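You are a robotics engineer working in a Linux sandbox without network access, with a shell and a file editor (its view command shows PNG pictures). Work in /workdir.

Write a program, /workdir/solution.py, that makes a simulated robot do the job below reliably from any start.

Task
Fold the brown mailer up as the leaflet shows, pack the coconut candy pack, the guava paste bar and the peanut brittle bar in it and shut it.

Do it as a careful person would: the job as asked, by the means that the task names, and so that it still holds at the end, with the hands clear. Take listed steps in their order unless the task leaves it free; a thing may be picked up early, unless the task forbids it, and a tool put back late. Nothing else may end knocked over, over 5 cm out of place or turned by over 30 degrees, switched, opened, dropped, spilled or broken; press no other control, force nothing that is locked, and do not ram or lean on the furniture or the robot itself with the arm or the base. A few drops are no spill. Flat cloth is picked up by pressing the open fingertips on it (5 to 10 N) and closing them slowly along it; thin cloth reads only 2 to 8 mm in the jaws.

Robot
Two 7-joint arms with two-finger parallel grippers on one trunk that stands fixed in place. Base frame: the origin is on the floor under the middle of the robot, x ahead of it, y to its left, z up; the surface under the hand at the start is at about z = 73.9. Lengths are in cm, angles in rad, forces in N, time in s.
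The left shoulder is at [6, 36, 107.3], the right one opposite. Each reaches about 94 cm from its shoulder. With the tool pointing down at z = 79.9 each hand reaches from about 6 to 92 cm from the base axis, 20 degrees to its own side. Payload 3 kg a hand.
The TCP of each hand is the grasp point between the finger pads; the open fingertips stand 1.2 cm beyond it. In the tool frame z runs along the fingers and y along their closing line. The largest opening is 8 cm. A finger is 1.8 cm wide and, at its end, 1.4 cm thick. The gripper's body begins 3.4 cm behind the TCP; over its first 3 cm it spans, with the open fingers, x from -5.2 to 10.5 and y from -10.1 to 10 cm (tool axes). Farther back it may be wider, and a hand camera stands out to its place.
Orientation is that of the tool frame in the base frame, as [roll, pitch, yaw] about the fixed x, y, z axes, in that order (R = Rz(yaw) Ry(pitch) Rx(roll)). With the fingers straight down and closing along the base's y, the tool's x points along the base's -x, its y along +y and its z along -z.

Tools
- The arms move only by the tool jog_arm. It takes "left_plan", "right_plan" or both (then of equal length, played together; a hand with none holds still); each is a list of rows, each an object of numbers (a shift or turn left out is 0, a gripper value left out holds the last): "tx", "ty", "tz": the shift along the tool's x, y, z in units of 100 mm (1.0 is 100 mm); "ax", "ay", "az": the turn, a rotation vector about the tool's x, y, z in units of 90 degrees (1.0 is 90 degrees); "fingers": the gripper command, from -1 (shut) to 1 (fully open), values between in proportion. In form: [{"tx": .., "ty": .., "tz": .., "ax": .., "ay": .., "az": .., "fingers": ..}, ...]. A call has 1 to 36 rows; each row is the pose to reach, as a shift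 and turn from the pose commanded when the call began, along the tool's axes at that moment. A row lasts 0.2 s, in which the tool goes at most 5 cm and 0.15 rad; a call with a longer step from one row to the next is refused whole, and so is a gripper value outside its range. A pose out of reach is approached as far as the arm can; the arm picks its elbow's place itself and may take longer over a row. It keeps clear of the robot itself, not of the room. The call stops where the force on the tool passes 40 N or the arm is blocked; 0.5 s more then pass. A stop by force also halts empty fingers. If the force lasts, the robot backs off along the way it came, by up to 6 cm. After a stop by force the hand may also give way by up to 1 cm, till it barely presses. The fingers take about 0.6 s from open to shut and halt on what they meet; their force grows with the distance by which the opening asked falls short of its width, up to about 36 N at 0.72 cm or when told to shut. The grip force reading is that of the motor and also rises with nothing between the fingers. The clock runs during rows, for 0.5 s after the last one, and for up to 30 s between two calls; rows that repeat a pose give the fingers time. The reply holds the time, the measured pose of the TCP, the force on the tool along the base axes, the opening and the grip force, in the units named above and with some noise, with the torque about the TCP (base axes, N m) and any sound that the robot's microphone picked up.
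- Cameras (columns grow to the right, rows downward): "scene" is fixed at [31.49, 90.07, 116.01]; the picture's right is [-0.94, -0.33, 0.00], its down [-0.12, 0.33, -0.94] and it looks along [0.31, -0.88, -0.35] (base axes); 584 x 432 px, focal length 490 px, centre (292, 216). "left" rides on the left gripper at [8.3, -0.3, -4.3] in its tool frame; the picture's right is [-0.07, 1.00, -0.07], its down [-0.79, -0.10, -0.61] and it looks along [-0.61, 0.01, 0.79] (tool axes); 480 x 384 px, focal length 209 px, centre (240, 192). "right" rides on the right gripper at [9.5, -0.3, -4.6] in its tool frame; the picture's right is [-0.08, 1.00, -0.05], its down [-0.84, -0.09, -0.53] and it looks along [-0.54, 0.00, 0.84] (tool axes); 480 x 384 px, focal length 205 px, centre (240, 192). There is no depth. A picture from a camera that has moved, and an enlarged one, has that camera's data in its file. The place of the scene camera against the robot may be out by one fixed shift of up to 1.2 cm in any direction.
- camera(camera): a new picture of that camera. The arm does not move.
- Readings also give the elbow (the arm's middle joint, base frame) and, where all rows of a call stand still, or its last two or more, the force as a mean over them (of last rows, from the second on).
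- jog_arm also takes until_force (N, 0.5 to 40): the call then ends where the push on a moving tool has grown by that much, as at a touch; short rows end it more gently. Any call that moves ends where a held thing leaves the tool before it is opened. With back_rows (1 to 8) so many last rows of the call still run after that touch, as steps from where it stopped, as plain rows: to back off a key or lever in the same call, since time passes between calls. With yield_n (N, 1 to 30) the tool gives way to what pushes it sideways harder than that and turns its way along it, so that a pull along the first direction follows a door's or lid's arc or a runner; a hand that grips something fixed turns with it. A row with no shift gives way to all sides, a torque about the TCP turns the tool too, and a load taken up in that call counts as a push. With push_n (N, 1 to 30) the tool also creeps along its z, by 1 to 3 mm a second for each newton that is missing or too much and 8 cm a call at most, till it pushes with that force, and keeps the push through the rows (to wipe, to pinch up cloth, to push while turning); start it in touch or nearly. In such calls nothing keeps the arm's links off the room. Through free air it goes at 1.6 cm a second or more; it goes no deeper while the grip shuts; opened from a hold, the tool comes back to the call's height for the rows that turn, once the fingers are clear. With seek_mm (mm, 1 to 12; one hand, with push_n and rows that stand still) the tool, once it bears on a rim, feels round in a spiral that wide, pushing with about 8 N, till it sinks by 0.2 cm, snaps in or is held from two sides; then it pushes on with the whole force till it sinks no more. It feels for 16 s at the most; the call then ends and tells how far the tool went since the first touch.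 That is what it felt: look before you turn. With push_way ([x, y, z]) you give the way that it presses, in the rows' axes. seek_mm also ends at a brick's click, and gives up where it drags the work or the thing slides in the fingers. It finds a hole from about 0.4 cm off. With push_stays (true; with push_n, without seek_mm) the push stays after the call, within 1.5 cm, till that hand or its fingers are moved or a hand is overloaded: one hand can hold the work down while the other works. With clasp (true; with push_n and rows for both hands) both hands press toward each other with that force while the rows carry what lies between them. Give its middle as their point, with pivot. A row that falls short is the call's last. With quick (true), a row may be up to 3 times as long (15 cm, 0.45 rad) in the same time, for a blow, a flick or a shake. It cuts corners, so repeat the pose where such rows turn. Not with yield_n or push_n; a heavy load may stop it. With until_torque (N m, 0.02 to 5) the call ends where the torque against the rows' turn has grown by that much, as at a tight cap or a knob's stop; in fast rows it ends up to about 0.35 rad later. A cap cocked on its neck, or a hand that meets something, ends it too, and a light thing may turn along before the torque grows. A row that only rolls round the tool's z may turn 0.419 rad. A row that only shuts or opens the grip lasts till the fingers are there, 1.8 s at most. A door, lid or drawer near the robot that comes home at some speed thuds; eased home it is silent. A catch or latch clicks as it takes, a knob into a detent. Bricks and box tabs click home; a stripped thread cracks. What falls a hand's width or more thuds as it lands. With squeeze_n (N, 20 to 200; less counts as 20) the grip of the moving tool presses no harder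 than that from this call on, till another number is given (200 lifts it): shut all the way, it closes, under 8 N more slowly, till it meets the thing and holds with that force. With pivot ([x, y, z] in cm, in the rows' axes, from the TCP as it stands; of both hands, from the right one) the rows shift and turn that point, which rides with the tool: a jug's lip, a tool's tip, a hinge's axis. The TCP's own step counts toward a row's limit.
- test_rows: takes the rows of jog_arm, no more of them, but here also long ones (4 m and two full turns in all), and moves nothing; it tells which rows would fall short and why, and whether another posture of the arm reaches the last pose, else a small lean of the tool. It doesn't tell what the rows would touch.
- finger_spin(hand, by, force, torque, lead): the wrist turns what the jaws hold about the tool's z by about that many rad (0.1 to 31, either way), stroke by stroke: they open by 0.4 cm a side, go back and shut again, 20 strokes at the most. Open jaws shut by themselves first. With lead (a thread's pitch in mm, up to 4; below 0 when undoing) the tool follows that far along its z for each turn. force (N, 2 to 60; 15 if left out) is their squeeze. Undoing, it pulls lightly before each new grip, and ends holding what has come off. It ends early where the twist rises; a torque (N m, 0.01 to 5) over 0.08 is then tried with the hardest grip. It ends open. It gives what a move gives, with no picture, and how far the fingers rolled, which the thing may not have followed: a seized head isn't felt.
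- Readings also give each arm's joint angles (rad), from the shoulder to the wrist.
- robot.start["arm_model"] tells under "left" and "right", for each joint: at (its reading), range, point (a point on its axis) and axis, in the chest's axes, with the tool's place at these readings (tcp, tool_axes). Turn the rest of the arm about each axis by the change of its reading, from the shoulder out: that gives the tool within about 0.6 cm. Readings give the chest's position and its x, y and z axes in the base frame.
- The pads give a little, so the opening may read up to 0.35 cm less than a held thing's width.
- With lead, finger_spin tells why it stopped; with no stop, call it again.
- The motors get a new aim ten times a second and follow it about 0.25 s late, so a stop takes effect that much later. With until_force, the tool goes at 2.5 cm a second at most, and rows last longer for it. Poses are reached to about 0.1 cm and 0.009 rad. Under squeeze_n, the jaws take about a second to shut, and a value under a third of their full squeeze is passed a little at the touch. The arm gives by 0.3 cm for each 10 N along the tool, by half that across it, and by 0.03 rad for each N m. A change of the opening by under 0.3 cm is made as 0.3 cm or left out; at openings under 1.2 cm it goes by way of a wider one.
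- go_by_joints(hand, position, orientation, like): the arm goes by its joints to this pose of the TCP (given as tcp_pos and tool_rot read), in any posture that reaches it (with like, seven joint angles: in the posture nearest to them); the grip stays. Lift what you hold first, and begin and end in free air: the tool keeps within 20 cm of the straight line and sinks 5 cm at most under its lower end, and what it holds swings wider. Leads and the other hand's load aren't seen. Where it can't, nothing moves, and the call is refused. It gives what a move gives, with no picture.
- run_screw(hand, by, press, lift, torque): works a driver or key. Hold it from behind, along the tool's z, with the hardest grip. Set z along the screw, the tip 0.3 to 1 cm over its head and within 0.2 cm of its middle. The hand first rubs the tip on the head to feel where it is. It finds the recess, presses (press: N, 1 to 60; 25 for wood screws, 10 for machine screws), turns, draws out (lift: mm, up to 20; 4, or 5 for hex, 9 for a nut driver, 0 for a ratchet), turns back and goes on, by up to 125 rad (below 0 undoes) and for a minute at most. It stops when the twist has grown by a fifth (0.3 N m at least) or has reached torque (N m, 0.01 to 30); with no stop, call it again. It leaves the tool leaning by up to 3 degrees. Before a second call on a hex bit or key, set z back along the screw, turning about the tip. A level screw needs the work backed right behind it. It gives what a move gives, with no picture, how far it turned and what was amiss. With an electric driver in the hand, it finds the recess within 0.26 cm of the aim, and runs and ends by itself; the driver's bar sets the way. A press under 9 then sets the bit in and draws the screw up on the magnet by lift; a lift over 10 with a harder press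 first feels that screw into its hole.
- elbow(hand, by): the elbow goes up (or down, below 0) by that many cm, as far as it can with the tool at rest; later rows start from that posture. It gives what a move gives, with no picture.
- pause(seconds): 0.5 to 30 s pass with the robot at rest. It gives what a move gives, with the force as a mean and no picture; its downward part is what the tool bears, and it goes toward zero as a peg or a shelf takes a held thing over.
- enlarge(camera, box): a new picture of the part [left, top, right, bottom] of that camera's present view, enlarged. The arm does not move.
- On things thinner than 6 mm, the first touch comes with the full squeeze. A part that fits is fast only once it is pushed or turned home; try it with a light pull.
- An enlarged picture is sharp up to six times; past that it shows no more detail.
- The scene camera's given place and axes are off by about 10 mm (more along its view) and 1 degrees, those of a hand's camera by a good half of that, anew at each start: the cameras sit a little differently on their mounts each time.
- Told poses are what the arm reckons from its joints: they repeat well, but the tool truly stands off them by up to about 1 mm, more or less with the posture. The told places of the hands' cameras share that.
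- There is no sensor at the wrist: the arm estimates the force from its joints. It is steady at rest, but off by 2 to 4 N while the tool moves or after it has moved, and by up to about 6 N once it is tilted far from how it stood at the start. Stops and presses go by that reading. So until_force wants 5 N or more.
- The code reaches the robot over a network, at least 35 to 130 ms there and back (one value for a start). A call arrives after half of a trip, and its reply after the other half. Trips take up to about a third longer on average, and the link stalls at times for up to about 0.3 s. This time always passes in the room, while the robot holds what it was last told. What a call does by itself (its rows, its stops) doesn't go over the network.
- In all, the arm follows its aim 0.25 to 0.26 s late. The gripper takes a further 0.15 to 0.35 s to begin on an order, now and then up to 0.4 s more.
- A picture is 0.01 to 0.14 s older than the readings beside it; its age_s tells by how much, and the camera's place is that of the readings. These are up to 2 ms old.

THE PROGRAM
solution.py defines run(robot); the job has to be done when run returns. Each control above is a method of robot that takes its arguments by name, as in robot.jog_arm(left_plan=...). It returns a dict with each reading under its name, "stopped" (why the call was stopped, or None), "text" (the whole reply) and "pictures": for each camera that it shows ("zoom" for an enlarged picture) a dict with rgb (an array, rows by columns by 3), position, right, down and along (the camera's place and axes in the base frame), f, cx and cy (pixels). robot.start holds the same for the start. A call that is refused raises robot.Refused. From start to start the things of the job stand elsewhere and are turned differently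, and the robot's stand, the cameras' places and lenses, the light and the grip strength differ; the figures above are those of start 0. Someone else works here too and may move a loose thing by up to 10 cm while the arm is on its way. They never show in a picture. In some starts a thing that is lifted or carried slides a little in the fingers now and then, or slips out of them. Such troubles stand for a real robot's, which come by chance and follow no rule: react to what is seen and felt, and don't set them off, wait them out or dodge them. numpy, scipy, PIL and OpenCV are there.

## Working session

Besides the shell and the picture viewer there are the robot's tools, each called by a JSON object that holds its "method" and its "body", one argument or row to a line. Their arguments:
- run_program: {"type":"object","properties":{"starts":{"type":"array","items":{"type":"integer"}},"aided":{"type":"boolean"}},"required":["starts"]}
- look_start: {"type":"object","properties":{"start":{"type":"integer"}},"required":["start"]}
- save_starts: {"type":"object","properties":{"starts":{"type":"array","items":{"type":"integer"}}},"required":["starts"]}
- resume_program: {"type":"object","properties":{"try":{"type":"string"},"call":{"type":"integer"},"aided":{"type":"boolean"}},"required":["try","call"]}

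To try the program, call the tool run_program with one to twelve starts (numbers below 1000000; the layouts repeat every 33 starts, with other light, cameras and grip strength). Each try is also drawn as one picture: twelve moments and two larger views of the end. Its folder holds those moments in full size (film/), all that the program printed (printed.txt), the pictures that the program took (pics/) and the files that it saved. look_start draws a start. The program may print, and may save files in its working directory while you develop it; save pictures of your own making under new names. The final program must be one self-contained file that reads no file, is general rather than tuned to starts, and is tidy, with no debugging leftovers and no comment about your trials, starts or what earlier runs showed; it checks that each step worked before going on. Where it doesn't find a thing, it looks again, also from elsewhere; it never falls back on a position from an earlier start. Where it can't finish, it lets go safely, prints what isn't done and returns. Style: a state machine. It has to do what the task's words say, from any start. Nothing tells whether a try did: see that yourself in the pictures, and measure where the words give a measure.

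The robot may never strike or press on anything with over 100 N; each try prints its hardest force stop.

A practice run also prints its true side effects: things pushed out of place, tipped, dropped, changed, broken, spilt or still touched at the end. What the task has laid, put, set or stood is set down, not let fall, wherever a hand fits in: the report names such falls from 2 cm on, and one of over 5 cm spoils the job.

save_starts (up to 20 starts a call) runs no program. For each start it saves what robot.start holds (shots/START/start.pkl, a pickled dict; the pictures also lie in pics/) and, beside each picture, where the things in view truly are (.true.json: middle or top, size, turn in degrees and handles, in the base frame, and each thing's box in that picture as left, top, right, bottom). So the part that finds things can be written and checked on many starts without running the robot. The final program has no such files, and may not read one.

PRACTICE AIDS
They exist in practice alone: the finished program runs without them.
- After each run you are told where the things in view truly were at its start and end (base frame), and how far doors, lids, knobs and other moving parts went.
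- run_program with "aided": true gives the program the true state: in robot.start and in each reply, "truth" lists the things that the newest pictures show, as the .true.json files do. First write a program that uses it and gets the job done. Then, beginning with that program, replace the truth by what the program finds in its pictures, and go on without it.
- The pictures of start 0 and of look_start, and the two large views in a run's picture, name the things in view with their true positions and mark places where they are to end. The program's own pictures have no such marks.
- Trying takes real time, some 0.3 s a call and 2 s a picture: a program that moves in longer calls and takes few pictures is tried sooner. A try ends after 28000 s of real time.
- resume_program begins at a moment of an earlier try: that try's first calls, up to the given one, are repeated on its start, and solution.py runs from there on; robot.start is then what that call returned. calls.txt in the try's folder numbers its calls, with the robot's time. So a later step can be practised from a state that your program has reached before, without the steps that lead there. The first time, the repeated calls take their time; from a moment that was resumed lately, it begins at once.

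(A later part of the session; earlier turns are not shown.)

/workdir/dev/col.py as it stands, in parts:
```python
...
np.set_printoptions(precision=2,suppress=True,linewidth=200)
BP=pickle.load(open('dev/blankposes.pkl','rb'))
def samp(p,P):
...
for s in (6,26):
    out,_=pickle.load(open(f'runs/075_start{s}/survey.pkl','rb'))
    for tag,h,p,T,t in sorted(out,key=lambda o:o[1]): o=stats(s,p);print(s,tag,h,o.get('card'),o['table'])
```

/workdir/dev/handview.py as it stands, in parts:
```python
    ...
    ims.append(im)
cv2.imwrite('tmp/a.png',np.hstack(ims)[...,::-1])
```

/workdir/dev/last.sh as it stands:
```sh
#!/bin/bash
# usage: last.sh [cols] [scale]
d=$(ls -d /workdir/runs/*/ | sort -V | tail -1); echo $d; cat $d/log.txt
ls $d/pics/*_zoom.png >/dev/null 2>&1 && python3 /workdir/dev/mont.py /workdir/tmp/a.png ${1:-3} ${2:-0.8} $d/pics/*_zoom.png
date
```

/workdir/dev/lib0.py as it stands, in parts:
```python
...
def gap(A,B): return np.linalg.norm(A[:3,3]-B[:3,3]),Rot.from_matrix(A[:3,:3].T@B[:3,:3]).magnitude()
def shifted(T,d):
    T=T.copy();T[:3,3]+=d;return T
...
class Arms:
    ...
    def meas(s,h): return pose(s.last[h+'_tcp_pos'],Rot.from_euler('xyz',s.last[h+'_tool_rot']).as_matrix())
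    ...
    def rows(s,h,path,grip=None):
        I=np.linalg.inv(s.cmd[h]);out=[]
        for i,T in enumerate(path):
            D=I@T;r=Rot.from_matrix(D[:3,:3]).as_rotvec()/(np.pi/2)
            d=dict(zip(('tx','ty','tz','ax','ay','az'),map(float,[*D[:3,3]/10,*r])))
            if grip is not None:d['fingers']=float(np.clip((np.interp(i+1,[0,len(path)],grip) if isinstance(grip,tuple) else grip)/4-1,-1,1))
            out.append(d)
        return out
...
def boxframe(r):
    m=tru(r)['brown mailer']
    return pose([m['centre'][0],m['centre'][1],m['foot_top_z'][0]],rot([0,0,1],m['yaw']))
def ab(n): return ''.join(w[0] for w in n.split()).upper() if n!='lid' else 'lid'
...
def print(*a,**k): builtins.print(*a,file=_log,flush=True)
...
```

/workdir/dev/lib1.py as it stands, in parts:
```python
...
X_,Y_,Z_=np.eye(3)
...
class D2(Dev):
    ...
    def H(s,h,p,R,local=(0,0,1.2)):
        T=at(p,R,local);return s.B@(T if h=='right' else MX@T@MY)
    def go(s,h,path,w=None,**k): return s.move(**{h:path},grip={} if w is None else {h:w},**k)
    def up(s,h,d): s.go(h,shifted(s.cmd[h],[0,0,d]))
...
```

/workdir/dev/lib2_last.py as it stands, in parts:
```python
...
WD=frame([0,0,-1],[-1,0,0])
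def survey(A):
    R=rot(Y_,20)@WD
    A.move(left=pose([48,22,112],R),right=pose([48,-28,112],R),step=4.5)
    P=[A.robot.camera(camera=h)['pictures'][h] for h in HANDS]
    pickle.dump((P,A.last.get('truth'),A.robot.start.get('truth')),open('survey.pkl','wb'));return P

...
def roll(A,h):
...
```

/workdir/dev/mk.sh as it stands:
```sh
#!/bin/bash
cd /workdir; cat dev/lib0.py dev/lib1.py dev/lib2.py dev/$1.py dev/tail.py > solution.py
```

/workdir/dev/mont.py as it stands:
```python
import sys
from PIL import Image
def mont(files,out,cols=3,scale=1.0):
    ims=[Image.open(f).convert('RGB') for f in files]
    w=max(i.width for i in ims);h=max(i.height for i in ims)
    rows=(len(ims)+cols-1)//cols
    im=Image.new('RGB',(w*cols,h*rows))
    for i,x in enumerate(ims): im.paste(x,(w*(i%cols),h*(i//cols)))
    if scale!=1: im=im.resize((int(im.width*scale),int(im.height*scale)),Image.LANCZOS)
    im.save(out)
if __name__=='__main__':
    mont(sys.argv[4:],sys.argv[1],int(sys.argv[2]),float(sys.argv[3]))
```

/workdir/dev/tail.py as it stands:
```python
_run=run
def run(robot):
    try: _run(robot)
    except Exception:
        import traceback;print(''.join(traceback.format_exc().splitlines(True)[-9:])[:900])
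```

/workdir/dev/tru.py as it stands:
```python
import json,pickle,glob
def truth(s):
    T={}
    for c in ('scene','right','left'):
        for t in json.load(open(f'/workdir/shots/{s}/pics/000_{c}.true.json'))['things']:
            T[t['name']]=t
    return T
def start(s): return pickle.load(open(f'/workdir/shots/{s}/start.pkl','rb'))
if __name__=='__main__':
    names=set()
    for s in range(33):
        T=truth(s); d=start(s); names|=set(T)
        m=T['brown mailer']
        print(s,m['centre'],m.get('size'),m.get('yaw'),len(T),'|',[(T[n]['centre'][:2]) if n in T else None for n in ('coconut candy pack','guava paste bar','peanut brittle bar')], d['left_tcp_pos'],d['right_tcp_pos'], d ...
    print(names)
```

```bash
mkdir -p /workdir/src; cd /workdir; cat > src/a_geom.py <<'E'
"""Folds the brown mailer, packs three sweets into it and shuts it.

The job is a state machine (class Job). Lengths are in cm and angles in degrees.

Mailer frame: the origin lies on the table under the middle of the mailer's base,
x runs to the right, y toward the lid and z up. Moves are written for the right
hand working on the right side; they are mirrored for the left hand.
"""
import copy
import itertools
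from collections import namedtuple

import cv2
import numpy as np
from scipy.spatial.transform import Rotation

HANDS = ("left", "right")
OTHER = {"left": "right", "right": "left"}
SIDE = {"left": -1, "right": 1}
COCONUT, GUAVA, PEANUT = SWEETS = ("coconut candy pack", "guava paste bar", "peanut brittle bar")


class Trouble(Exception):
    """A step did not have the result that it should have."""


# ---------------------------------------------------------------- geometry

X, Y, Z = np.eye(3)


def rot(axis, degrees):
    return Rotation.from_rotvec(np.asarray(axis, float) * np.radians(degrees)).as_matrix()


def pose(position, axes=np.eye(3)):
    result = np.eye(4)
    result[:3, :3], result[:3, 3] = axes, position
    return result


def hinge(point, axis, degrees):
    """The turn about an axis through a point."""
    turn = rot(axis, degrees)
    return pose(point - turn @ point, turn)


def apply(frame, points):
    return np.asarray(points, float) @ frame[:3, :3].T + frame[:3, 3]


def raised(frame, by):
    return pose([0, 0, by]) @ frame


def distance(a, b):
    """The shift and the turn (rad) between two poses."""
    turn = Rotation.from_matrix(a[:3, :3].T @ b[:3, :3])
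    return np.linalg.norm(a[:3, 3] - b[:3, 3]), turn.magnitude()


def blend(a, b, share):
    turn = Rotation.from_matrix(a[:3, :3].T @ b[:3, :3]).as_rotvec()
    axes = a[:3, :3] @ Rotation.from_rotvec(turn * share).as_matrix()
    return pose(a[:3, 3] + share * (b[:3, 3] - a[:3, 3]), axes)


def cos_sin(degrees):
    return np.cos(np.radians(degrees)), np.sin(np.radians(degrees))


def wrapped(degrees):
    return (degrees + 180) % 360 - 180


def at_height(points, z):
    points = np.asarray(points, float)
    return np.concatenate([points, np.full(points.shape[:-1] + (1,), z)], -1)


def rectangle(left, right, low, high):
    return [(left, low), (right, low), (right, high), (left, high)]


E
cat > src/b_model.py <<'E'
# ---------------------------------------------------------------- shapes
# A thing's state is a dict: x, y, z, yaw, and its fold angles or its size.

CARD = 0.3
SWEET_HEIGHT = 1.65


class Slab:
    """A flat outline of some thickness, with points and outward normals along its rim."""

    def __init__(self, corners, thickness=CARD, spacing=0.8):
        corners = np.array(corners, float)
        if cv2.contourArea(corners.astype(np.float32), oriented=True) < 0:
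            corners = corners[::-1]
        rim, normals = [], []
        for a, b in zip(corners, np.roll(corners, -1, 0)):
            length = np.linalg.norm(b - a)
            count = max(1, round(length / spacing))
            rim += [a + (b - a) * (i + 0.5) / count for i in range(count)]
            normals += [np.array([b[1] - a[1], a[0] - b[0]]) / length] * count
        self.corners, self.thickness = corners, thickness
        self.rim, self.normals = np.array(rim), np.array(normals)


Panel = namedtuple("Panel", "parent crease outward slab")


def mailer_panels():
    """The cutting pattern: each panel hangs on its parent, 'crease' cm along 'outward'."""
    def both_halves(half):
        return Slab(half + [(-x, y) for x, y in half[::-1]])

    front = [(0.5, -12.15), (1.05, -13.1), (9.5, -13.1), (9.5, -5.65)]
    tuck = [(8.3, 24.12), (8.3, 28.75), (8.0, 29.9), (7.15, 30.75), (6.0, 31.05)]
    ear = [(9.5, 5.95), (14.35, 5.95), (14.75, 6.4), (14.75, 11.35), (12.3, 12.75), (9.5, 12.95)]
    wing = [(8.7, 13.4), (10, 13.6), (11.3, 14.2), (12.9, 15.35), (14.2, 16.6), (15.35, 18),
            (15.35, 21.1), (8.7, 23.45)]
    inner = [(18.02, -5.4), (25.45, -5.1), (25.45, 5.1), (18.02, 5.4)]
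    panels = {
        "base": Panel(None, 0, Y, both_halves([(9.82, -5.65), (9.82, 5.65)])),
        "front": Panel("base", 5.65, -Y, both_halves(front)),
        "back": Panel("base", 5.65, Y, both_halves([(9.5, 5.65), (9.5, 13.15)])),
        "lid": Panel("back", 13.15, Y, both_halves([(8.7, 13.15), (8.7, 24.12)])),
        "tuck": Panel("lid", 24.12, Y, both_halves(tuck)),
    }
    for side, sign in SIDE.items():
        for name, parent, crease, corners in (
                ("front ear", "front", 9.49, np.multiply(ear, [1, -1])),
                ("back ear", "back", 9.49, ear),
                ("wing", "lid", 8.7, wing),
                ("wall", "base", 9.82, rectangle(9.82, 17.33, -5.8, 5.8)),
                ("top", f"{side} wall", 17.33, rectangle(17.33, 18.02, -5.6, 5.6)),
                ("inner", f"{side} top", 18.02, inner)):
            slab = Slab(np.multiply(corners, [sign, 1]))
            panels[f"{side} {name}"] = Panel(parent, crease, sign * X, slab)
    return panels


PANELS = mailer_panels()
SWEET = Slab(rectangle(-5, 5, -2.5, 2.5), SWEET_HEIGHT, 0.5)


def frame_of(state):
    return pose([state["x"], state["y"], state["z"]], rot(Z, state["yaw"]))


def panel_frames(state):
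    """For each panel, the frame that takes it from the flat pattern to where it stands."""
    frames = {None: frame_of(state)}
    for name, panel in PANELS.items():
        crease = panel.crease * panel.outward + CARD / 2 * Z
        axis = [panel.outward[1], -panel.outward[0], 0]
        frames[name] = frames[panel.parent] @ hinge(crease, axis, state.get(name, 0))
    return frames


def mailer_shape(state):
    frames = panel_frames(state)
    return [(frames[name], panel.slab) for name, panel in PANELS.items()]


def sweet_shape(state):
    return [(frame_of(state) @ np.diag([state["length"] / 10, state["width"] / 5, 1, 1]), SWEET)]


def footprint(shape):
    return [apply(frame, at_height(slab.corners, 0))[:, :2] for frame, slab in shape]


E
cat > src/c_vision.py <<'E'
# ---------------------------------------------------------------- seeing

def lookup(image, pixels, outside=0):
    pixels = np.asarray(pixels, np.float32)
    return cv2.remap(image, pixels[..., 0], pixels[..., 1], cv2.INTER_LINEAR,
                     borderValue=(outside,) * 4)


class View:
    """A hand camera's picture, sorted by colour. 'tone' is the card's hue in that camera."""

    def __init__(self, picture, hand, tone=None):
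        self.picture, self.hand = picture, hand
        self.place = np.array(picture["position"], float)
        self.axes = np.column_stack([picture[key] for key in ("right", "down", "along")])
        self.spread = 0.0
        colour = np.log(cv2.GaussianBlur(picture["rgb"].astype(np.float32), (0, 0), 0.8) + 4)
        self.red = colour[..., 0] - colour[..., 1]
        self.blue = colour[..., 2] - colour[..., 1]
        self.light = colour[..., 1]
        self.tone, leeway = (tone, 0.17) if tone is not None else ((0.14, -0.35), 0.28)
        red, blue = self.red - self.tone[0], self.blue - self.tone[1]
        self.table = ((red < -0.32) & (self.light > 3.6)).astype(np.float32)
        self.card = ((abs(red) < 0.26) & (abs(blue + 0.03) < leeway)).astype(np.float32)

    def corrected(self, mount):
        """The view with its mount's error taken out: shift, turn and the blur of edges."""
        view = copy.copy(self)
        view.place = self.place + self.axes @ mount[:3]
        view.axes = self.axes @ Rotation.from_rotvec(mount[3:6]).as_matrix()
        view.spread = mount[6]
        return view

    def pixels(self, points):
        local = (points - self.place) @ self.axes
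        centre = np.array([self.picture["cx"], self.picture["cy"]]) - 0.5
        return centre + self.picture["f"] * local[..., :2] / np.maximum(local[..., 2:], 0.5)

    def wrapper(self, sweet):
        """Where the picture has the colour of that sweet's wrapper."""
        red, blue = self.red - self.tone[0], self.blue - self.tone[1]
        if sweet == GUAVA:
            match = red > 0.25
        elif sweet == PEANUT:
            match = (blue < -0.25) & (abs(red) < 0.3)
        else:
            match = (blue > 0.08) & (abs(red + 0.14) < 0.16) & (self.light > np.median(self.light))
        return match.astype(np.float32)

    def edges(self, shape, reach, card):
        """Pairs the shape's outline with the nearby steps from the thing to the table.

        Gives each pair's slab, point on the slab, outward direction and place in the
        picture, and how many outline points lie in the picture at all.
        """
        cover = np.zeros(self.red.shape, np.uint8)
        parts = []
        for index, (frame, slab) in enumerate(shape):
            for z in (0, slab.thickness):
                corners = self.pixels(apply(frame, at_height(slab.corners, z)))
                cv2.fillPoly(cover, [np.round(corners * 8).astype(np.int32)], 1, shift=3)
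            along = slab.normals[:, ::-1] * [-1, 1]
            low, high, ahead, beside = (
                self.pixels(apply(frame, at_height(points, z))) for points, z in (
                    (slab.rim, 0), (slab.rim, slab.thickness),
                    (slab.rim + 0.1 * along, 0), (slab.rim + 0.1 * slab.normals, 0)))
            out = (ahead - low)[:, ::-1] * [1, -1]
            out /= np.linalg.norm(out, axis=1, keepdims=True) + 1e-9
            out *= np.sign(np.sum(out * (beside - low), 1, keepdims=True))
            upper = np.sum(out * (high - low), 1, keepdims=True) > 0
            parts.append((np.full(len(out), index), np.hstack([slab.rim, upper * slab.thickness]),
                          out, np.where(upper, high, low)))
        index, points, out, start = map(np.concatenate, zip(*parts))

        def sample(image, offsets, outside=0):
            return lookup(image, start[:, None] + out[:, None] * offsets[:, None], outside)

        bare = sample(cover, np.array([2.0, 4.0]), 1).max(1) == 0
        offsets = np.arange(-reach, reach + 0.1, 0.25)
        step = sum(sample(self.red, offsets - d) - sample(self.red, offsets + d) for d in (1, 2))
        inside = self.card if card else 1 - self.table
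        fits = (sample(self.table, offsets + 3) > 0.5) & (sample(inside, offsets - 3) > 0.5)
        peak = (step >= np.roll(step, 1, 1)) & (step >= np.roll(step, -1, 1))
        score = step * fits * peak * (abs(offsets) < reach) * (1 - 0.4 * abs(offsets) / reach)
        keep = bare & (score.max(1) > 0.2)
        found = start + out * offsets[score.argmax(1), None]
        return (index[keep], points[keep], out[keep], found[keep]), bare.sum()


Fit = namedtuple("Fit", "state matched share")
MOUNT_DOUBT = (0.6, 0.6, 0.6, 0.012, 0.012, 0.012, 0.5)


def mount_of(state, hand):
    return np.array([state.get((hand, i), 0.0) for i in range(len(MOUNT_DOUBT))])


def fit_outline(shape_of, guess, doubt, views, reaches=(14, 9, 5, 3)):
    """Adjusts the state's entries named in 'doubt' till its outline lies on the one seen."""
    keys, scale = list(doubt), np.array(list(doubt.values()), float)
    first = np.array([guess.get(key, 0.0) for key in keys])

    def unpack(change):
        state = {**guess, **dict(zip(keys, first + change * scale))}
        cameras = [v.corrected(mount_of(state, v.hand)) if (v.hand, 0) in doubt else v for v in views]
        return state, shape_of(state), cameras

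    def misfit(change):
        _, shape, cameras = unpack(change)
        frames = np.array([frame for frame, _ in shape])
        gaps = []
        for view, (index, points, out, found) in zip(cameras, pairs):
            placed = np.einsum("nij,nj->ni", frames[index, :3, :3], points) + frames[index, :3, 3]
            gaps.append(np.sum((view.pixels(placed) - found) * out, 1) + view.spread)
        return np.concatenate(gaps)

    change, unit = np.zeros(len(keys)), np.eye(len(keys))
    for reach in reaches:
        _, shape, cameras = unpack(change)
        pairs, shown = zip(*(view.edges(shape, reach, shape_of is mailer_shape) for view in cameras))
        gaps = misfit(change)
        slope = np.column_stack([(misfit(change + 0.01 * way) - gaps) / 0.01 for way in unit])
        move = np.zeros(len(keys))
        for tolerance in (reach, reach / 2, reach / 4, reach / 4):
            weighted = slope.T / (1 + ((gaps + slope @ move) / tolerance) ** 2) ** 2
            move = -np.linalg.solve(weighted @ slope + unit, weighted @ gaps + change)
        change += move
    matched = int(np.sum(abs(misfit(change)) < 1.5))
    return Fit(unpack(change)[0], matched, matched / max(1, sum(shown)))


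class Grid:
    """A plan of the table top, with rows along the robot's x and columns along its y."""
    CELL = 0.5
    ORIGIN = np.array([5.0, -85.0])
    POINTS = np.stack(np.meshgrid(np.arange(5, 105, CELL), np.arange(-85, 85, CELL), indexing="ij"), -1)

    @classmethod
    def cells(cls, points):
        return ((points - cls.ORIGIN) / cls.CELL)[..., ::-1]

    @classmethod
    def seen(cls, view, image, z):
        return lookup(image, view.pixels(at_height(cls.POINTS, z)))

    @classmethod
    def drawn(cls, polygons):
        plan = np.zeros(cls.POINTS.shape[:2], np.uint8)
        for corners in polygons:
            cv2.fillPoly(plan, [np.round(cls.cells(corners) * 8).astype(np.int32)], 1, shift=3)
        return plan > 0

    @classmethod
    def away_from(cls, taken):
        return cls.CELL * cv2.distanceTransform((~taken).astype(np.uint8), cv2.DIST_L2, 5)

    @classmethod
    def least(cls, plan, points):
        return float(lookup(plan, cls.cells(points[None, :, :2])).min())

    @classmethod
    def search(cls, layers, yaws, radius):
        """The best place and turn for (plan, pattern) layers, the patterns drawn round PIVOT."""
        size = 2 * round(radius / cls.CELL) + 1
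        centre = cls.cells(np.array([PIVOT["x"], PIVOT["y"]]))
        best = (-np.inf, None)
        for yaw in yaws:
            warp = cv2.getRotationMatrix2D(tuple(centre), yaw, 1)
            warp[:, 2] += size // 2 - centre
            score = sum(cv2.filter2D(np.float32(plan), -1,
                                     cv2.warpAffine(np.float32(pattern / pattern.sum()), warp, (size, size)),
                                     borderType=cv2.BORDER_CONSTANT) for plan, pattern in layers)
            if score.max() > best[0]:
                x, y = cls.POINTS[np.unravel_index(score.argmax(), score.shape)]
                best = (score.max(), {"x": x, "y": y, "yaw": float(yaw)})
        return best


PIVOT = {"x": 55.0, "y": 0.0, "z": 0.0, "yaw": 0.0}


def bare_table(views, z):
    return np.max([Grid.seen(view, view.table, z) for view in views], 0) > 0.5


def find_blank(views, z):
    """Roughly where the flat blank lies."""
    card = sum(Grid.seen(view, view.card, z) for view in views)
    table = sum(Grid.seen(view, view.table, z) for view in views)
    votes = (card - table) / np.maximum(card + table, 1)
    blank = Grid.drawn(footprint(mailer_shape(PIVOT)))
    around = ~blank & (Grid.away_from(blank) < 3)
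    score, place = Grid.search([(votes, blank), (-votes, around)], range(-180, 180, 3), 36)
    if score < 0.9:
        raise Trouble("the flat mailer is not to be seen")
    return {**place, "z": z}


def card_tone(views, mailer):
    """The card's hue as these views of one camera show it."""
    points = apply(frame_of(mailer), at_height(np.mgrid[-8:8.5, -12:30].T, CARD))
    hues = np.concatenate([
        lookup(np.dstack([view.red, view.blue]), view.pixels(points))[lookup(view.card, view.pixels(points)) > 0.9]
        for view in views])
    if len(hues) < 50:
        raise Trouble("a hand camera does not see the mailer")
    return np.median(hues, 0)


def find_sweets(views, mailer, names, near=None):
    """The states of those of the named sweets that the views show."""
    z = mailer["z"] + SWEET_HEIGHT / 2
    clear = bare_table(views, z) | Grid.drawn(footprint(mailer_shape(mailer)))
    shown = np.maximum(sum(Grid.seen(view, np.ones_like(view.red), z) for view in views), 1)
    allowed = ~clear
    if near is not None:
        allowed &= np.linalg.norm(Grid.POINTS - [near["x"], near["y"]], axis=-1) < 20
    size = {"z": mailer["z"], "length": 10.3, "width": 5.0}
    body = Grid.drawn(footprint(sweet_shape({**PIVOT, "length": 9.3, "width": 4.2})))
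    around = abs(Grid.away_from(body) - 1.9) < 0.6
    found = {}
    for name in sorted(names, key=lambda name: name == COCONUT):
        colour = sum(Grid.seen(view, view.wrapper(name), z) for view in views) / shown
        score, place = Grid.search([(np.minimum(colour, 0.6) * allowed - clear, body), (clear, around)],
                                   range(0, 180, 6), 9)
        if score < 1.05:
            continue
        fit = fit_outline(sweet_shape, {**size, **place}, SWEET_DOUBT, views)
        if fit.matched > 20 and 8.5 < fit.state["length"] < 13 and 3.7 < fit.state["width"] < 6.6:
            found[name] = fit.state
            allowed &= Grid.away_from(Grid.drawn(footprint(sweet_shape(fit.state)))) > 1
    return found


SWEET_DOUBT = {"x": 2, "y": 2, "yaw": 15, "length": 1, "width": 0.6}


def find_table_edge(views, z):
    """The table's near edge as the line x = slope * y + offset."""
    top = cv2.morphologyEx(bare_table(views, z).astype(np.uint8), cv2.MORPH_OPEN, np.ones((7, 7)))
    columns = np.flatnonzero(top.any(0))
    points = Grid.POINTS[top.argmax(0)[columns], columns] - [Grid.CELL / 2, 0]
    on_line = np.zeros(len(points), bool)
    for a, b in itertools.combinations(points[::6], 2):
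        slope = (b[0] - a[0]) / (b[1] - a[1])
        close = abs(points[:, 0] - a[0] - slope * (points[:, 1] - a[1])) < 0.6
        if abs(slope) < 0.8 and close.sum() > on_line.sum():
            on_line = close
    if on_line.sum() < 60:
        raise Trouble("the table's edge is not to be seen")
    return np.polyfit(points[on_line, 1], points[on_line, 0], 1)


E
cat > dev/tv1.py <<'E'
import sys,time;sys.path.insert(0,'dev')
from tru import *
exec(''.join(open(f'src/{n}.py').read() for n in ('a_geom','b_model','c_vision')))
np.set_printoptions(precision=2,suppress=True,linewidth=200)
BP=pickle.load(open('dev/blankposes.pkl','rb'))
R={}
for s in (1,6,19,26,29):
    t0=time.time()
    out,_=pickle.load(open(f'runs/075_start{s}/survey.pkl','rb'));T=truth(s)
    V=[View(p,h) for tag,h,p,_,_ in out]
    m=find_blank(V,74.)
    tone={h:card_tone([v for v in V if v.hand==h],m) for h in HANDS}
    V=[View(v.picture,v.hand,tone[v.hand]) for v in V]
    D={'x':3,'y':3,'yaw':5,'z':1.5,**{(h,i):d for h in HANDS for i,d in enumerate(MOUNT_DOUBT)}}
    f=fit_outline(mailer_shape,m,D,V,(16,12,8,5,3,3));m=f.state
    print(s,f.matched,round(f.share,2),'err',np.array([m['x'],m['y']])-BP[s][0],round(wrapped(m['yaw']-np.degrees(BP[s][1])),2),round(m['z'],2),T['brown mailer']['foot_top_z'],T['brown mailer']['centre'][2],*[mount_of(m,h)*[1,1,1,57,57,57,1] for h in HANDS])
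    V=[v.corrected(mount_of(m,v.hand)) for v in V]
    S=find_sweets(V,m,SWEETS)
    for n in SWEETS:
        t=T[n];q=S.get(n)
        print('   ',n[:5],q and (np.array([q['x'],q['y']])-t['centre'][:2],np.array([q['length'],q['width'],q['yaw']])),t.get('size'),t.get('yaw',0)%180)
    print('    edge',find_table_edge(V,m['z']),round(time.time()-t0,1));R[s]=(V,m)
if len(sys.argv)>1:
  # residual per outline edge
  acc={}
  for s,(V,m) in R.items():
    sh=mailer_shape(m);F=np.array([f for f,_ in sh]);names=list(PANELS)
    for v in V:
        (i,p,o,fd),_=v.edges(sh,4,True);P=np.einsum('nij,nj->ni',F[i,:3,:3],p)+F[i,:3,3]
        g=-(np.sum((v.pixels(P)-fd)*o,1)+v.spread)*((P-v.place)@v.axes[:,2])/v.picture['f']
        for a,b,c in zip(i,p,g): acc.setdefault((names[a].replace('left ','').replace('right ',''),round(abs(b[0]),1),round(b[1],1)),[]).append(c)
  cur=None
  for k in sorted(acc):
    if len(acc[k])<8: continue
    if k[0]!=cur: cur=k[0];print('\n'+cur,end=': ')
    print(f'({k[1]},{k[2]}){np.median(acc[k]):+.2f}',end=' ')
E
python3 dev/tv1.py r
```

```text
1 1392 0.91 err [-0.09  0.04] 0.0 73.67 [73.8, 74.1] 73.9 [-0.11  0.46  1.01  0.58  0.26  0.18  0.6 ] [ 0.04  0.38  0.95  0.02 -0.49  0.32  0.44]
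    cocon (array([-0.03, -0.03]), array([11.11,  5.53, -4.57])) None 0
    guava (array([0.06, 0.16]), array([ 9.72,  4.81, 17.63])) [10.3, 4.9, 1.7] 18.0
    peanu (array([-0.03, -0.01]), array([ 9.2 ,  4.36, 87.34])) [9.4, 4.3, 1.6] 87.0
    edge [-0.02 35.54] 2.2
6 1476 0.97 err [-0.03 -0.01] 0.0 74.59 [74.2, 74.5] 74.3 [ 0.12  0.04  0.37  0.13  0.01 -0.51  0.46] [-0.46  0.13 -0.47 -0.17  0.13  0.21  0.45]
    cocon (array([-0.03,  0.02]), array([ 11.57,   5.65, 134.4 ])) None 0
    guava (array([-0.04,  0.04]), array([11.25,  5.39, 81.65])) [11.2, 5.3, 1.7] 81.0
    peanu (array([-0.08,  0.02]), array([ 9.56,  4.61, -4.95])) [9.6, 4.4, 1.6] 175.0
    edge [ 0.13 24.28] 2.3
19 1405 0.83 err [-0.18 -0.07] 0.15 74.91 [74.5, 74.8] 74.6 [-0.42 -0.12 -0.57 -0.01 -0.38  0.34  0.3 ] [ 0.23  0.59  0.33  0.49 -0.04 -0.06 -0.04]
    cocon (array([-0.19,  0.03]), array([10.98,  5.34, 76.46])) None 0
    guava (array([-0.04,  0.02]), array([ 9.81,  4.52, 84.48])) [9.8, 4.7, 1.8] 84.0
    peanu (array([-0.23, -0.17]), array([ 9.12,  4.28, 48.29])) [9.3, 4.3, 1.5] 48.0
    edge [ 0.17 41.19] 2.3
26 1416 0.99 err [-0.02  0.07] 0.05 74.34 [74.4, 74.7] 74.5 [ 0.16 -0.28  0.2  -0.02 -0.48  0.28  0.33] [0.36 0.04 0.63 0.15 0.35 0.3  0.2 ]
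    cocon (array([0.07, 0.07]), array([10.56,  5.11, 26.8 ])) None 0
    guava None [10.4, 5.0, 1.7] 57.0
    peanu (array([-0.01,  0.1 ]), array([ 10.52,   4.82, 136.18])) [10.6, 4.9, 1.6] 136.0
    edge [ 0.23 29.07] 2.1
29 1538 0.99 err [ 0.01 -0.  ] 0.04 74.72 [74.8, 75.1] 75.0 [ 0.29 -0.27  0.21 -0.73  0.01  0.21  0.59] [ 0.19  0.1  -1.18  0.36  0.58 -0.46  0.38]
    cocon (array([ 0.04, -0.07]), array([10.69,  5.39, -4.1 ])) None 0
    guava (array([ 0.06, -0.09]), array([10.38,  4.81, 84.37])) [10.5, 5.0, 1.8] 84.0
    peanu (array([-0.23,  0.11]), array([  8.91,   4.33, 153.23])) [9.4, 4.3, 1.6] 153.0
    edge [ 0.11 24.07] 2.2

back ear: (9.8,12.9)+0.04 (10.6,12.9)+0.01 (11.2,12.8)+0.01 (12.0,12.8)+0.01 (12.6,12.6)+0.01 (13.2,12.2)+0.01 (13.8,11.9)+0.01 (14.4,11.5)-0.01 (14.8,6.8)+0.01 (14.8,7.6)+0.01 (14.8,8.5)+0.01 (14.8,9.3)+0.01 (14.8,10.1)+0.01 (14.8,10.9)+0.01 
front: (0.0,-12.2)-0.02 (0.8,-12.6)-0.09 (1.4,-13.1)+0.02 (2.2,-13.1)+0.05 (3.0,-13.1)+0.04 (3.7,-13.1)+0.05 (4.5,-13.1)+0.05 (5.3,-13.1)+0.04 (6.0,-13.1)+0.04 (6.8,-13.1)+0.05 (7.6,-13.1)+0.04 (8.3,-13.1)+0.04 (9.1,-13.1)+0.01 
front ear: (9.8,-12.9)+0.03 (10.6,-12.9)+0.01 (11.2,-12.8)+0.01 (12.0,-12.8)+0.01 (12.6,-12.6)-0.02 (13.2,-12.2)+0.01 (13.8,-11.9)+0.01 (14.4,-11.5)-0.01 (14.8,-10.9)-0.03 (14.8,-10.1)+0.01 (14.8,-9.3)+0.01 (14.8,-8.5)+0.01 (14.8,-7.6)+0.01 (14.8,-6.8)+0.01 
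inner: (18.4,-5.4)-0.04 (18.4,5.4)-0.02 (19.3,-5.4)-0.02 (19.3,5.4)-0.02 (20.1,-5.3)-0.03 (20.1,5.3)-0.02 (20.9,-5.3)-0.02 (20.9,5.3)-0.02 (21.7,-5.2)-0.02 (21.7,5.2)-0.02 (22.6,-5.2)-0.03 (22.6,5.2)-0.02 (23.4,-5.2)-0.02 (23.4,5.2)-0.04 (24.2,-5.1)-0.02 (24.2,5.1)-0.02 (25.0,-5.1)-0.04 (25.0,5.1)-0.03 (25.4,-4.7)-0.11 (25.4,-3.9)+0.03 (25.4,-3.1)+0.14 (25.4,-2.4)+0.12 (25.4,-1.6)-0.05 (25.4,-0.8)-0.10 (25.4,0.0)-0.10 (25.4,0.8)-0.10 (25.4,1.6)-0.06 (25.4,2.4)+0.12 (25.4,3.1)+0.14 (25.4,3.9)+0.06 (25.4,4.7)-0.10 
lid: (8.3,24.1)+0.05 (8.7,23.7)+0.06 
top: (17.7,-5.6)-0.15 (17.7,5.6)-0.13 
tuck: (0.0,31.0)-0.01 (0.8,31.0)-0.02 (1.6,31.0)-0.02 (2.4,31.0)-0.00 (3.2,31.0)-0.01 (4.0,31.0)-0.01 (4.8,31.0)-0.02 (5.6,31.0)-0.03 (6.6,30.9)+0.01 (7.4,30.5)+0.01 (7.8,30.1)+0.01 (8.2,29.3)+0.01 (8.3,24.5)+0.01 (8.3,25.3)-0.04 (8.3,26.0)-0.03 (8.3,26.8)-0.04 (8.3,27.6)-0.02 (8.3,28.4)-0.03 
wall: (15.2,-5.8)-0.02 (15.2,5.8)-0.00 (16.1,-5.8)-0.00 (16.1,5.8)+0.01 (16.9,-5.8)-0.02 (16.9,5.8)-0.01 
wing: (9.1,23.3)+0.10 (9.8,23.1)+0.06 (10.3,13.8)-0.07 (10.5,22.8)+0.07 (11.0,14.0)+0.03 (11.3,22.5)+0.06 (11.7,14.5)+0.04 (12.0,22.3)+0.06 (12.5,15.1)+0.05 (12.8,22.0)+0.05 (13.2,15.7)+0.01 (13.5,21.8)+0.06 (13.9,16.3)-0.01 (14.2,21.5)+0.06 (14.5,17.0)-0.03 (15.0,21.2)+0.02 (15.1,17.6)-0.05 (15.4,18.4)-0.04 (15.4,19.2)-0.02 (15.4,19.9)-0.02 (15.4,20.7)-0.03 
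```

```bash
cd /workdir; cat > dev/lay.py <<'E'
import sys,time;sys.path.insert(0,'dev')
from tru import *
exec(''.join(open(f'src/{n}.py').read() for n in ('a_geom','b_model','c_vision')))
np.set_printoptions(precision=2,suppress=True,linewidth=200)
BP=pickle.load(open('dev/blankposes.pkl','rb'));L={};ims=[]
for s in range(33):
    d=start(s);T=truth(s);z=T['brown mailer']['foot_top_z'][0]
    V=[View(d['pictures'][c],c) for c in ('scene','left','right')]
    try:e=find_table_edge(V,z)
    except Trouble:e=np.array([0,30])
    m={'x':BP[s][0][0],'y':BP[s][0][1],'z':z,'yaw':np.degrees(BP[s][1])};S={}
    for n in SWEETS:
        t=T[n]
        if 'size' in t: S[n]=dict(x=t['centre'][0],y=t['centre'][1],z=z,yaw=t['yaw'],length=t['size'][0],width=t['size'][1])
        else:
            c=np.array(t['corners']);a,b=sorted([c[1]-c[0],c[2]-c[1]],key=np.linalg.norm)
            S[n]=dict(x=t['centre'][0],y=t['centre'][1],z=z,yaw=np.degrees(np.arctan2(b[1],b[0])),length=np.linalg.norm(b),width=np.linalg.norm(a))
    L[s]=dict(m=m,S=S,e=e,leaf=T.get('leaflet'))
    im=np.zeros(Grid.POINTS.shape[:2]+(3,),np.uint8)
    for v in V:
        px=v.pixels(at_height(Grid.POINTS,z));k=(lookup(np.ones_like(v.red),px)>.9)&((px[...,1]<255)|(v.hand=='scene'));im[k]=lookup(v.picture['rgb'],px)[k]
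    P=lambda p:np.round(Grid.cells(np.array(p))).astype(np.int32)
    cv2.polylines(im,[P([[e[0]*y+e[1],y] for y in (-70,60)])],False,(255,255,255))
    if 'leaflet' in T:
        t=T['leaflet'];F=pose(t['centre'],rot(Z,t['yaw']));a,b=t['size'][0]/2,t['size'][1]/2
        L[s]['leafpoly']=apply(F,at_height(rectangle(-a,a,-b,b),0))[:,:2];cv2.polylines(im,[P(L[s]['leafpoly'])],True,(255,0,0))
    for x in (25,50,75): cv2.circle(im,tuple(map(int,P([x,0]))),2,(0,0,255),-1)
    im=np.ascontiguousarray(im[::-1,::-1][10:190,30:330]);cv2.putText(im,f'{s} {e[1]:.0f} {np.degrees(np.arctan(e[0])):.0f}',(3,175),0,.5,(255,255,0),1);ims.append(im)
pickle.dump(L,open('dev/layouts.pkl','wb'));print([s for s in L if L[s]['leaf'] is None])
ims+=[ims[0]*0]*3
cv2.imwrite('tmp/a.png',np.vstack([np.hstack(ims[i:i+6]) for i in range(0,36,6)])[...,::-1])
E
python3 dev/lay.py
```

```text
[0, 1, 2, 3, 4, 6, 7, 8, 9, 10, 12, 13, 14, 15, 16, 17, 18, 19, 20, 22, 23, 25, 26, 27, 28, 32]
```

View /workdir/tmp/a.png

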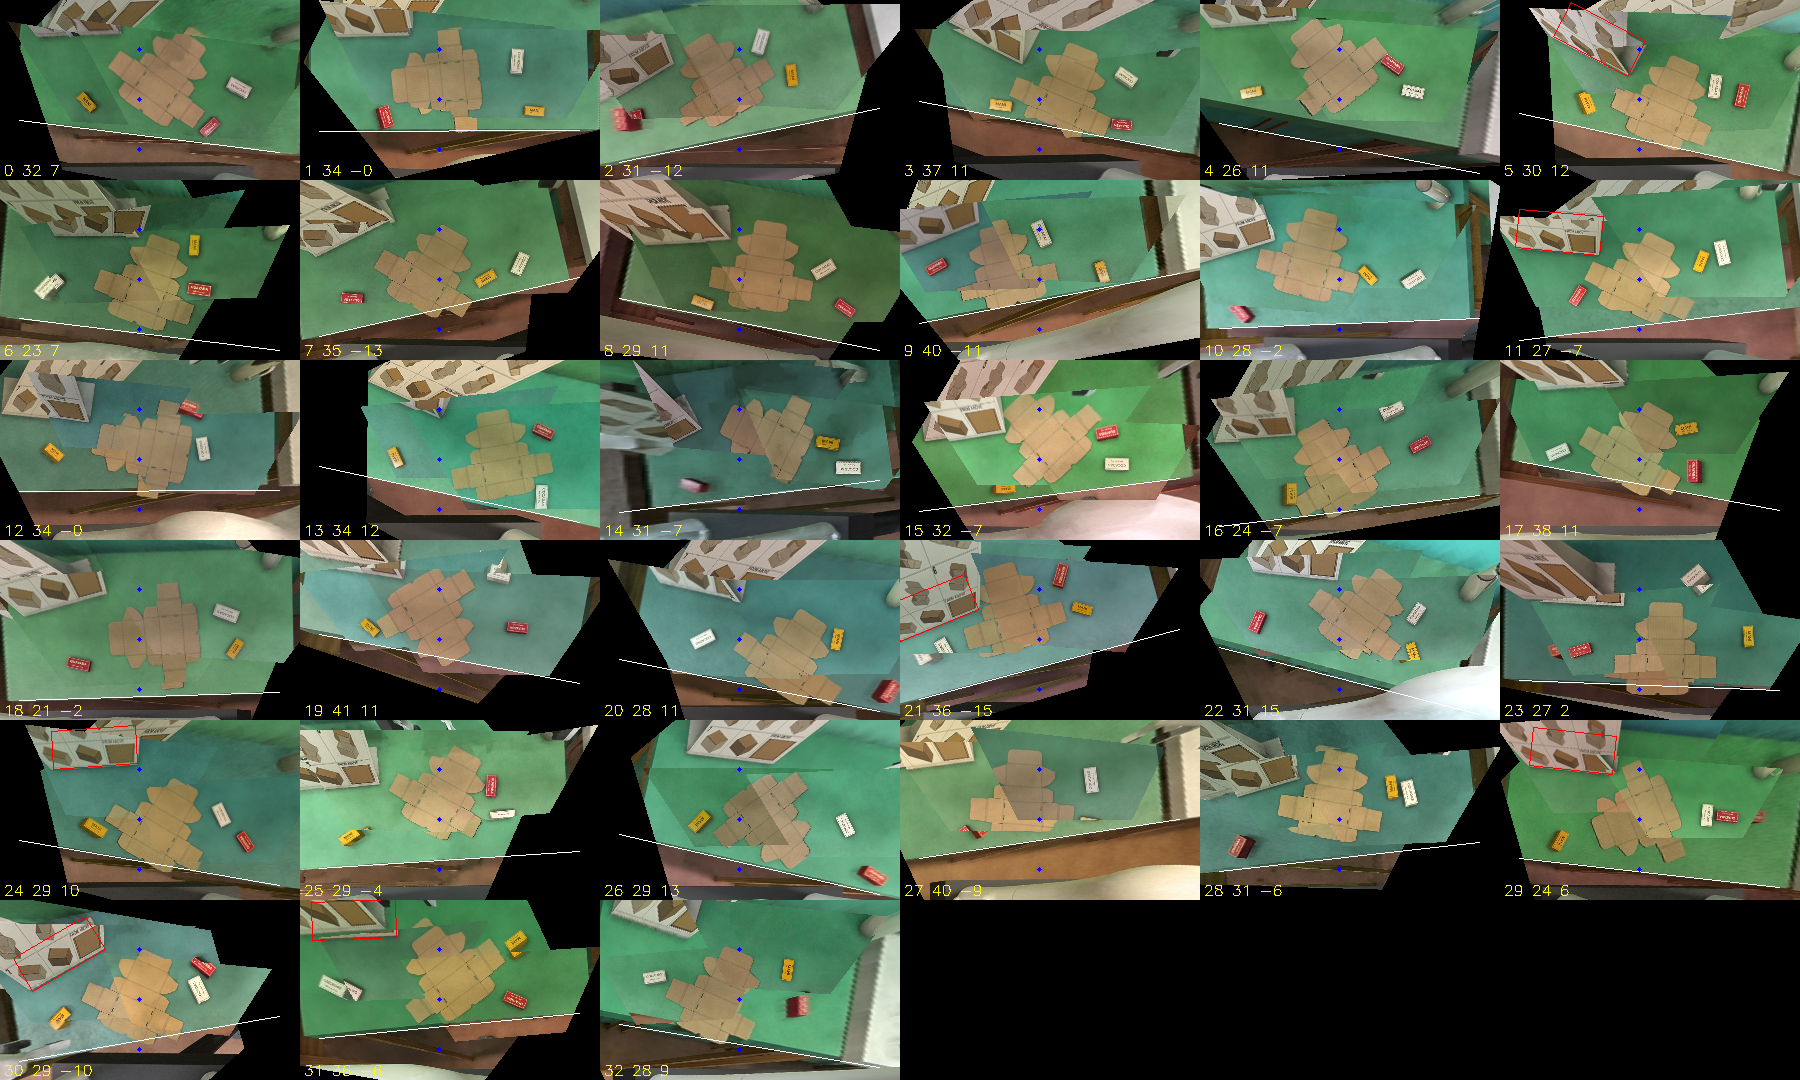

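```bash
cd /workdir; cat > dev/e31.py <<'E'
def run(robot):
    A=D2(robot);W=5.4
    A.move(left=pose([42,32,105],rot(Z_,-90)@WD),right=pose([40,-25,95],rot(Z_,90)@WD),step=4.5)
    def E(a,t,d=2.4,off=0):
        r=np.radians(a);return A.H('right',[7.5,-5.65-7.45*np.cos(r)-off,7.45*np.sin(r)],rot(X_,t)@yaw(90),(0,W/2,1.2-d))
    why=set()
    for ex in (18,21,24,27,30):
      o=[]
      for Y in (4,-4,-12,-20,-28):
        q=''
        for dy in (-12,0,12):
            A.B=pose([ex,Y,74],rot(Z_,-90+dy))@pose([-7.5,10.2,0],np.eye(3))
            P=[A.H('right',[15,-10,10],yaw(90)),shifted(E(0,30,off=1.6),[0,0,4]),E(0,30,off=1.6),E(24,35),front(A,'right',7.5,55,4.6,35,0)]
            r=robot.test_rows(right_plan=A.rows('right',P));k=[str(v) for k,v in r.items() if 'fall short' in k]
            q+=' ok' if not k else ' '+k[0][:14].replace(' ','')
            if k and len(why)<3: why.add(k[0][:230])
        o.append(f'{Y}:{q}')
      print(ex,' | '.join(o))
    print(why)
    for ex,Y in ((21,-20),(24,-12)):
        A.B=pose([ex,Y,78],rot(Z_,-90))@pose([-7.5,10.2,0],np.eye(3))
        A.go('right',[A.H('right',[15,-10,10],yaw(90)),E(0,30,off=1.6)]);print(np.array(A.last['right_joint angles']),A.last['right_elbow'],gap(A.meas('right'),A.cmd['right']))
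        A.go('right',pose([40,-25,95],rot(Z_,90)@WD));print(np.array(A.last['right_joint angles']),gap(A.meas('right'),A.cmd['right']))
    print(np.array(robot.start['arm_model']['right']['range']).T)
E
bash dev/mk.sh e31
```

```text
(no output)
```

{"method": "run_program", "body": {
  "starts": [18],
  "aided": true
}}

```text
start 18: the program ran to its end; ended at 14 s after 77 calls; force stops 0; side effects: none; picture: runs/076_start18/film.png
truly, at the start (base frame, cm): brown mailer middle [52.1, -16.3, 74.6], turned 5.0 degrees; coconut candy pack middle [62.3, -42.6, 75.3]; brown mailer inside top [52.0, -15.9, 74.7], turned 5.0 degrees; guava paste bar middle [36.8, 29.2, 75.2], turned -102.0 degrees; peanut brittle bar middle [45.7, -46.9, 75.3], turned 146.0 degrees; brown mailer left lid wing middle [39.0, 1.2, 74.6], turned to 0.0 degrees (shut 90.0, open 0.0); brown mailer lid middle [50.4, 2.3, 74.6], turned to -0.0 degrees (shut 90.0, open 0.0); brown mailer tuck flap middle [49.6, 11.2, 74.6], turned to -0.0 degrees (shut 90.0, open 0.0); brown mailer left back ear middle [39.3, -8.1, 74.6], turned to 0.0 degrees (shut 90.0, open 0.0); brown mailer back wall middle [51.2, -6.9, 74.6], turned to -0.0 degrees (shut 90.0, open 0.0); brown mailer front wall middle [52.9, -25.6, 74.6], turned to 0.0 degrees (shut 90.0, open 0.0); brown mailer right lid wing middle [61.9, 3.3, 74.6], turned to 0.0 degrees (shut 90.0, open 0.0); brown mailer left front ear middle [40.9, -26.5, 74.6], turned to -0.0 degrees (shut 90.0, open 0.0); brown mailer left outer wall middle [38.5, -17.5, 74.6], turned to -0.0 degrees (shut 90.0, open 0.0); brown mailer right front ear middle [64.9, -24.4, 74.6], turned to -0.0 degrees (shut 90.0, open 0.0);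 brown mailer left wall top middle [34.5, -17.8, 74.6], turned to 0.0 degrees (shut 90.0, open 0.0)
truly, at the end (base frame, cm): brown mailer middle [52.1, -16.3, 74.6], turned 5.0 degrees; coconut candy pack middle [62.3, -42.6, 75.3]; brown mailer inside top [52.0, -15.9, 74.7], turned 5.0 degrees; guava paste bar middle [36.8, 29.2, 75.2], turned -102.0 degrees; peanut brittle bar middle [45.7, -46.9, 75.3], turned 146.0 degrees; brown mailer left inner wall middle [30.4, -18.2, 74.6], turned to 0.0 degrees (shut 90.0, open 0.0); brown mailer left wall top middle [34.5, -17.8, 74.6], turned to 0.0 degrees (shut 90.0, open 0.0); brown mailer left front ear middle [40.9, -26.5, 74.6], turned to -0.0 degrees (shut 90.0, open 0.0); brown mailer left outer wall middle [38.5, -17.5, 74.6], turned to -0.0 degrees (shut 90.0, open 0.0); brown mailer left back ear middle [39.3, -8.1, 74.6], turned to 0.0 degrees (shut 90.0, open 0.0); brown mailer front wall middle [52.9, -25.6, 74.6], turned to 0.0 degrees (shut 90.0, open 0.0); brown mailer left lid wing middle [39.0, 1.2, 74.6], turned to 0.0 degrees (shut 90.0, open 0.0); brown mailer back wall middle [51.2, -6.9, 74.6], turned to -0.0 degrees (shut 90.0, open 0.0); brown mailer tuck flap middle [49.6, 11.2, 74.6], turned to -0.0 degrees (shut 90.0, open 0.0); brown mailer right front ear middle [64.9, -24.4, 74.6], turned to -0.0 degrees (shut 90.0, open 0.0); brown mailer lid middle [50.4, 2.3, 74.6], turned to -0.0 degrees (shut 90.0, open 0.0)
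truly, parts that move: brown mailer left lid wing turns from 90 (shut) to 0 (open) degrees: 0 at the start, 0 to 0 on the way, 0 at the end; brown mailer lid turns from 90 (shut) to 0 (open) degrees: -0 at the start, -0 to -0 on the way, -0 at the end; brown mailer tuck flap turns from 90 (shut) to 0 (open) degrees: -0 at the start, -0 to -0 on the way, -0 at the end; brown mailer left back ear turns from 90 (shut) to 0 (open) degrees: 0 at the start, 0 to 0 on the way, 0 at the end; brown mailer back wall turns from 90 (shut) to 0 (open) degrees: -0 at the start, -0 to -0 on the way, -0 at the end; brown mailer front wall turns from 90 (shut) to 0 (open) degrees: 0 at the start, 0 to 0 on the way, 0 at the end; brown mailer right lid wing turns from 90 (shut) to 0 (open) degrees: 0 at the start, 0 to 0 on the way, 0 at the end; brown mailer left front ear turns from 90 (shut) to 0 (open) degrees: -0 at the start, -0 to -0 on the way, -0 at the end
```

```bash
cd /workdir; bash dev/last.sh
```

```text
/workdir/runs/076_start18/
18 4: row3,4(row row3,4(row row3,4(row | -4: row3,4(row row3,4(row row3,4(row | -12: row1,2,3,4 row1,2,3,4 row1,2,3,4 | -20: row1,2,3,4 row1,2,3,4 row1,2,3,4 | -28: row1,2,3,4 row1,2,3,4 row1,2,3,4
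21 4: row3(row3: row3(row3: row3(row3: | -4: row3(row3: row3(row3: row3(row3: | -12: row1,2,3,4 row1,2,3,4 row1,2,3,4 | -20: row1,2,3,4 row1,2,3,4 row1,2,3,4 | -28: row1,2,3,4 row1,2,3,4 row1,2,3,4
24 4: row3(row3: row3(row3: row3(row3: | -4: row3(row3: row3(row3: row3(row3: | -12: row1,2,3(r row1,2,3(r row2,3(row | -20: row1,2,3,4 row1,2,3,4 row1,2,3,4 | -28: row1,2,3,4 row1,2,3,4 row1,2,3,4
27 4: row3(row3: row3(row3: row3(row3: | -4: row3(row3: row3(row3: row3(row3: | -12: row3(row3: row3(row3: row3(row3: | -20: row1,2,3,4 row1,2,3,4 row1,2,3,4 | -28: row1,2,3,4 row1,2,3,4 row1,2,3,4
30 4: ok ok ok | -4: ok ok ok | -12: ok ok ok | -20: row1,2,3,4 row2,3,4(r ok | -28: row1,2,3,4 row1,2,3,4 row2,3,4,5
{'row 1, 2, 3, 4, 5 (row 1: joint 2, 4 at its end (1 is at the shoulder); short by 11.8 cm and 0.087 rad; another posture of the arm reaches the last pose)', 'row 1, 2, 3, 4, 5 (row 1: joint 4 at its end (1 is at the shoulder); short by 10.6 cm and 0.0 rad; another posture of the arm reaches the last pose)', "row 3, 4 (row 3: the arm would meet the robot's body; short by 4.0 cm and 0.0 rad; another posture of the arm reaches the last pose)"}
   EXTRA {'right hand out of reach, approached as far as the arm can': 'row 5 (row 5: joint 2, 4 at its end (1 is at the shoulder); short by 2.8 cm and 0.0 rad)'}
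   STOP None ['right hand out of reach, approached as far as the arm can']
    A.go('right',[A.H('right',[15,-10,10],yaw(90)),E(0,30,off=1.6)]);print(np.array(A.last['right_joint angles']),A.last['right_elbow'],gap(A.meas('right'),A.cmd['right']))
    ~~~~^^^^^^^^^^^^^^^^^^^^^^^^^^^^^^^^^^^^^^^^^^^^^^^^^^^^^^^^^^^^
  File "solution.py", line 114, in go
    def go(s,h,path,w=None,**k): return s.move(**{h:path},grip={} if w is None else {h:w},**k)
                                        ~~~~~~^^^^^^^^^^^^^^^^^^^^^^^^^^^^^^^^^^^^^^^^^^^^^^^^
  File "solution.py", line 57, in move
    if 'until_force' not in kw and 'push_n' not in kw: raise RuntimeError('stopped')
                                                       ^^^^^^^^^^^^^^^^^^^^^^^^^^^^^
RuntimeError: stopped

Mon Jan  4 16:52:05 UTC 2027
```

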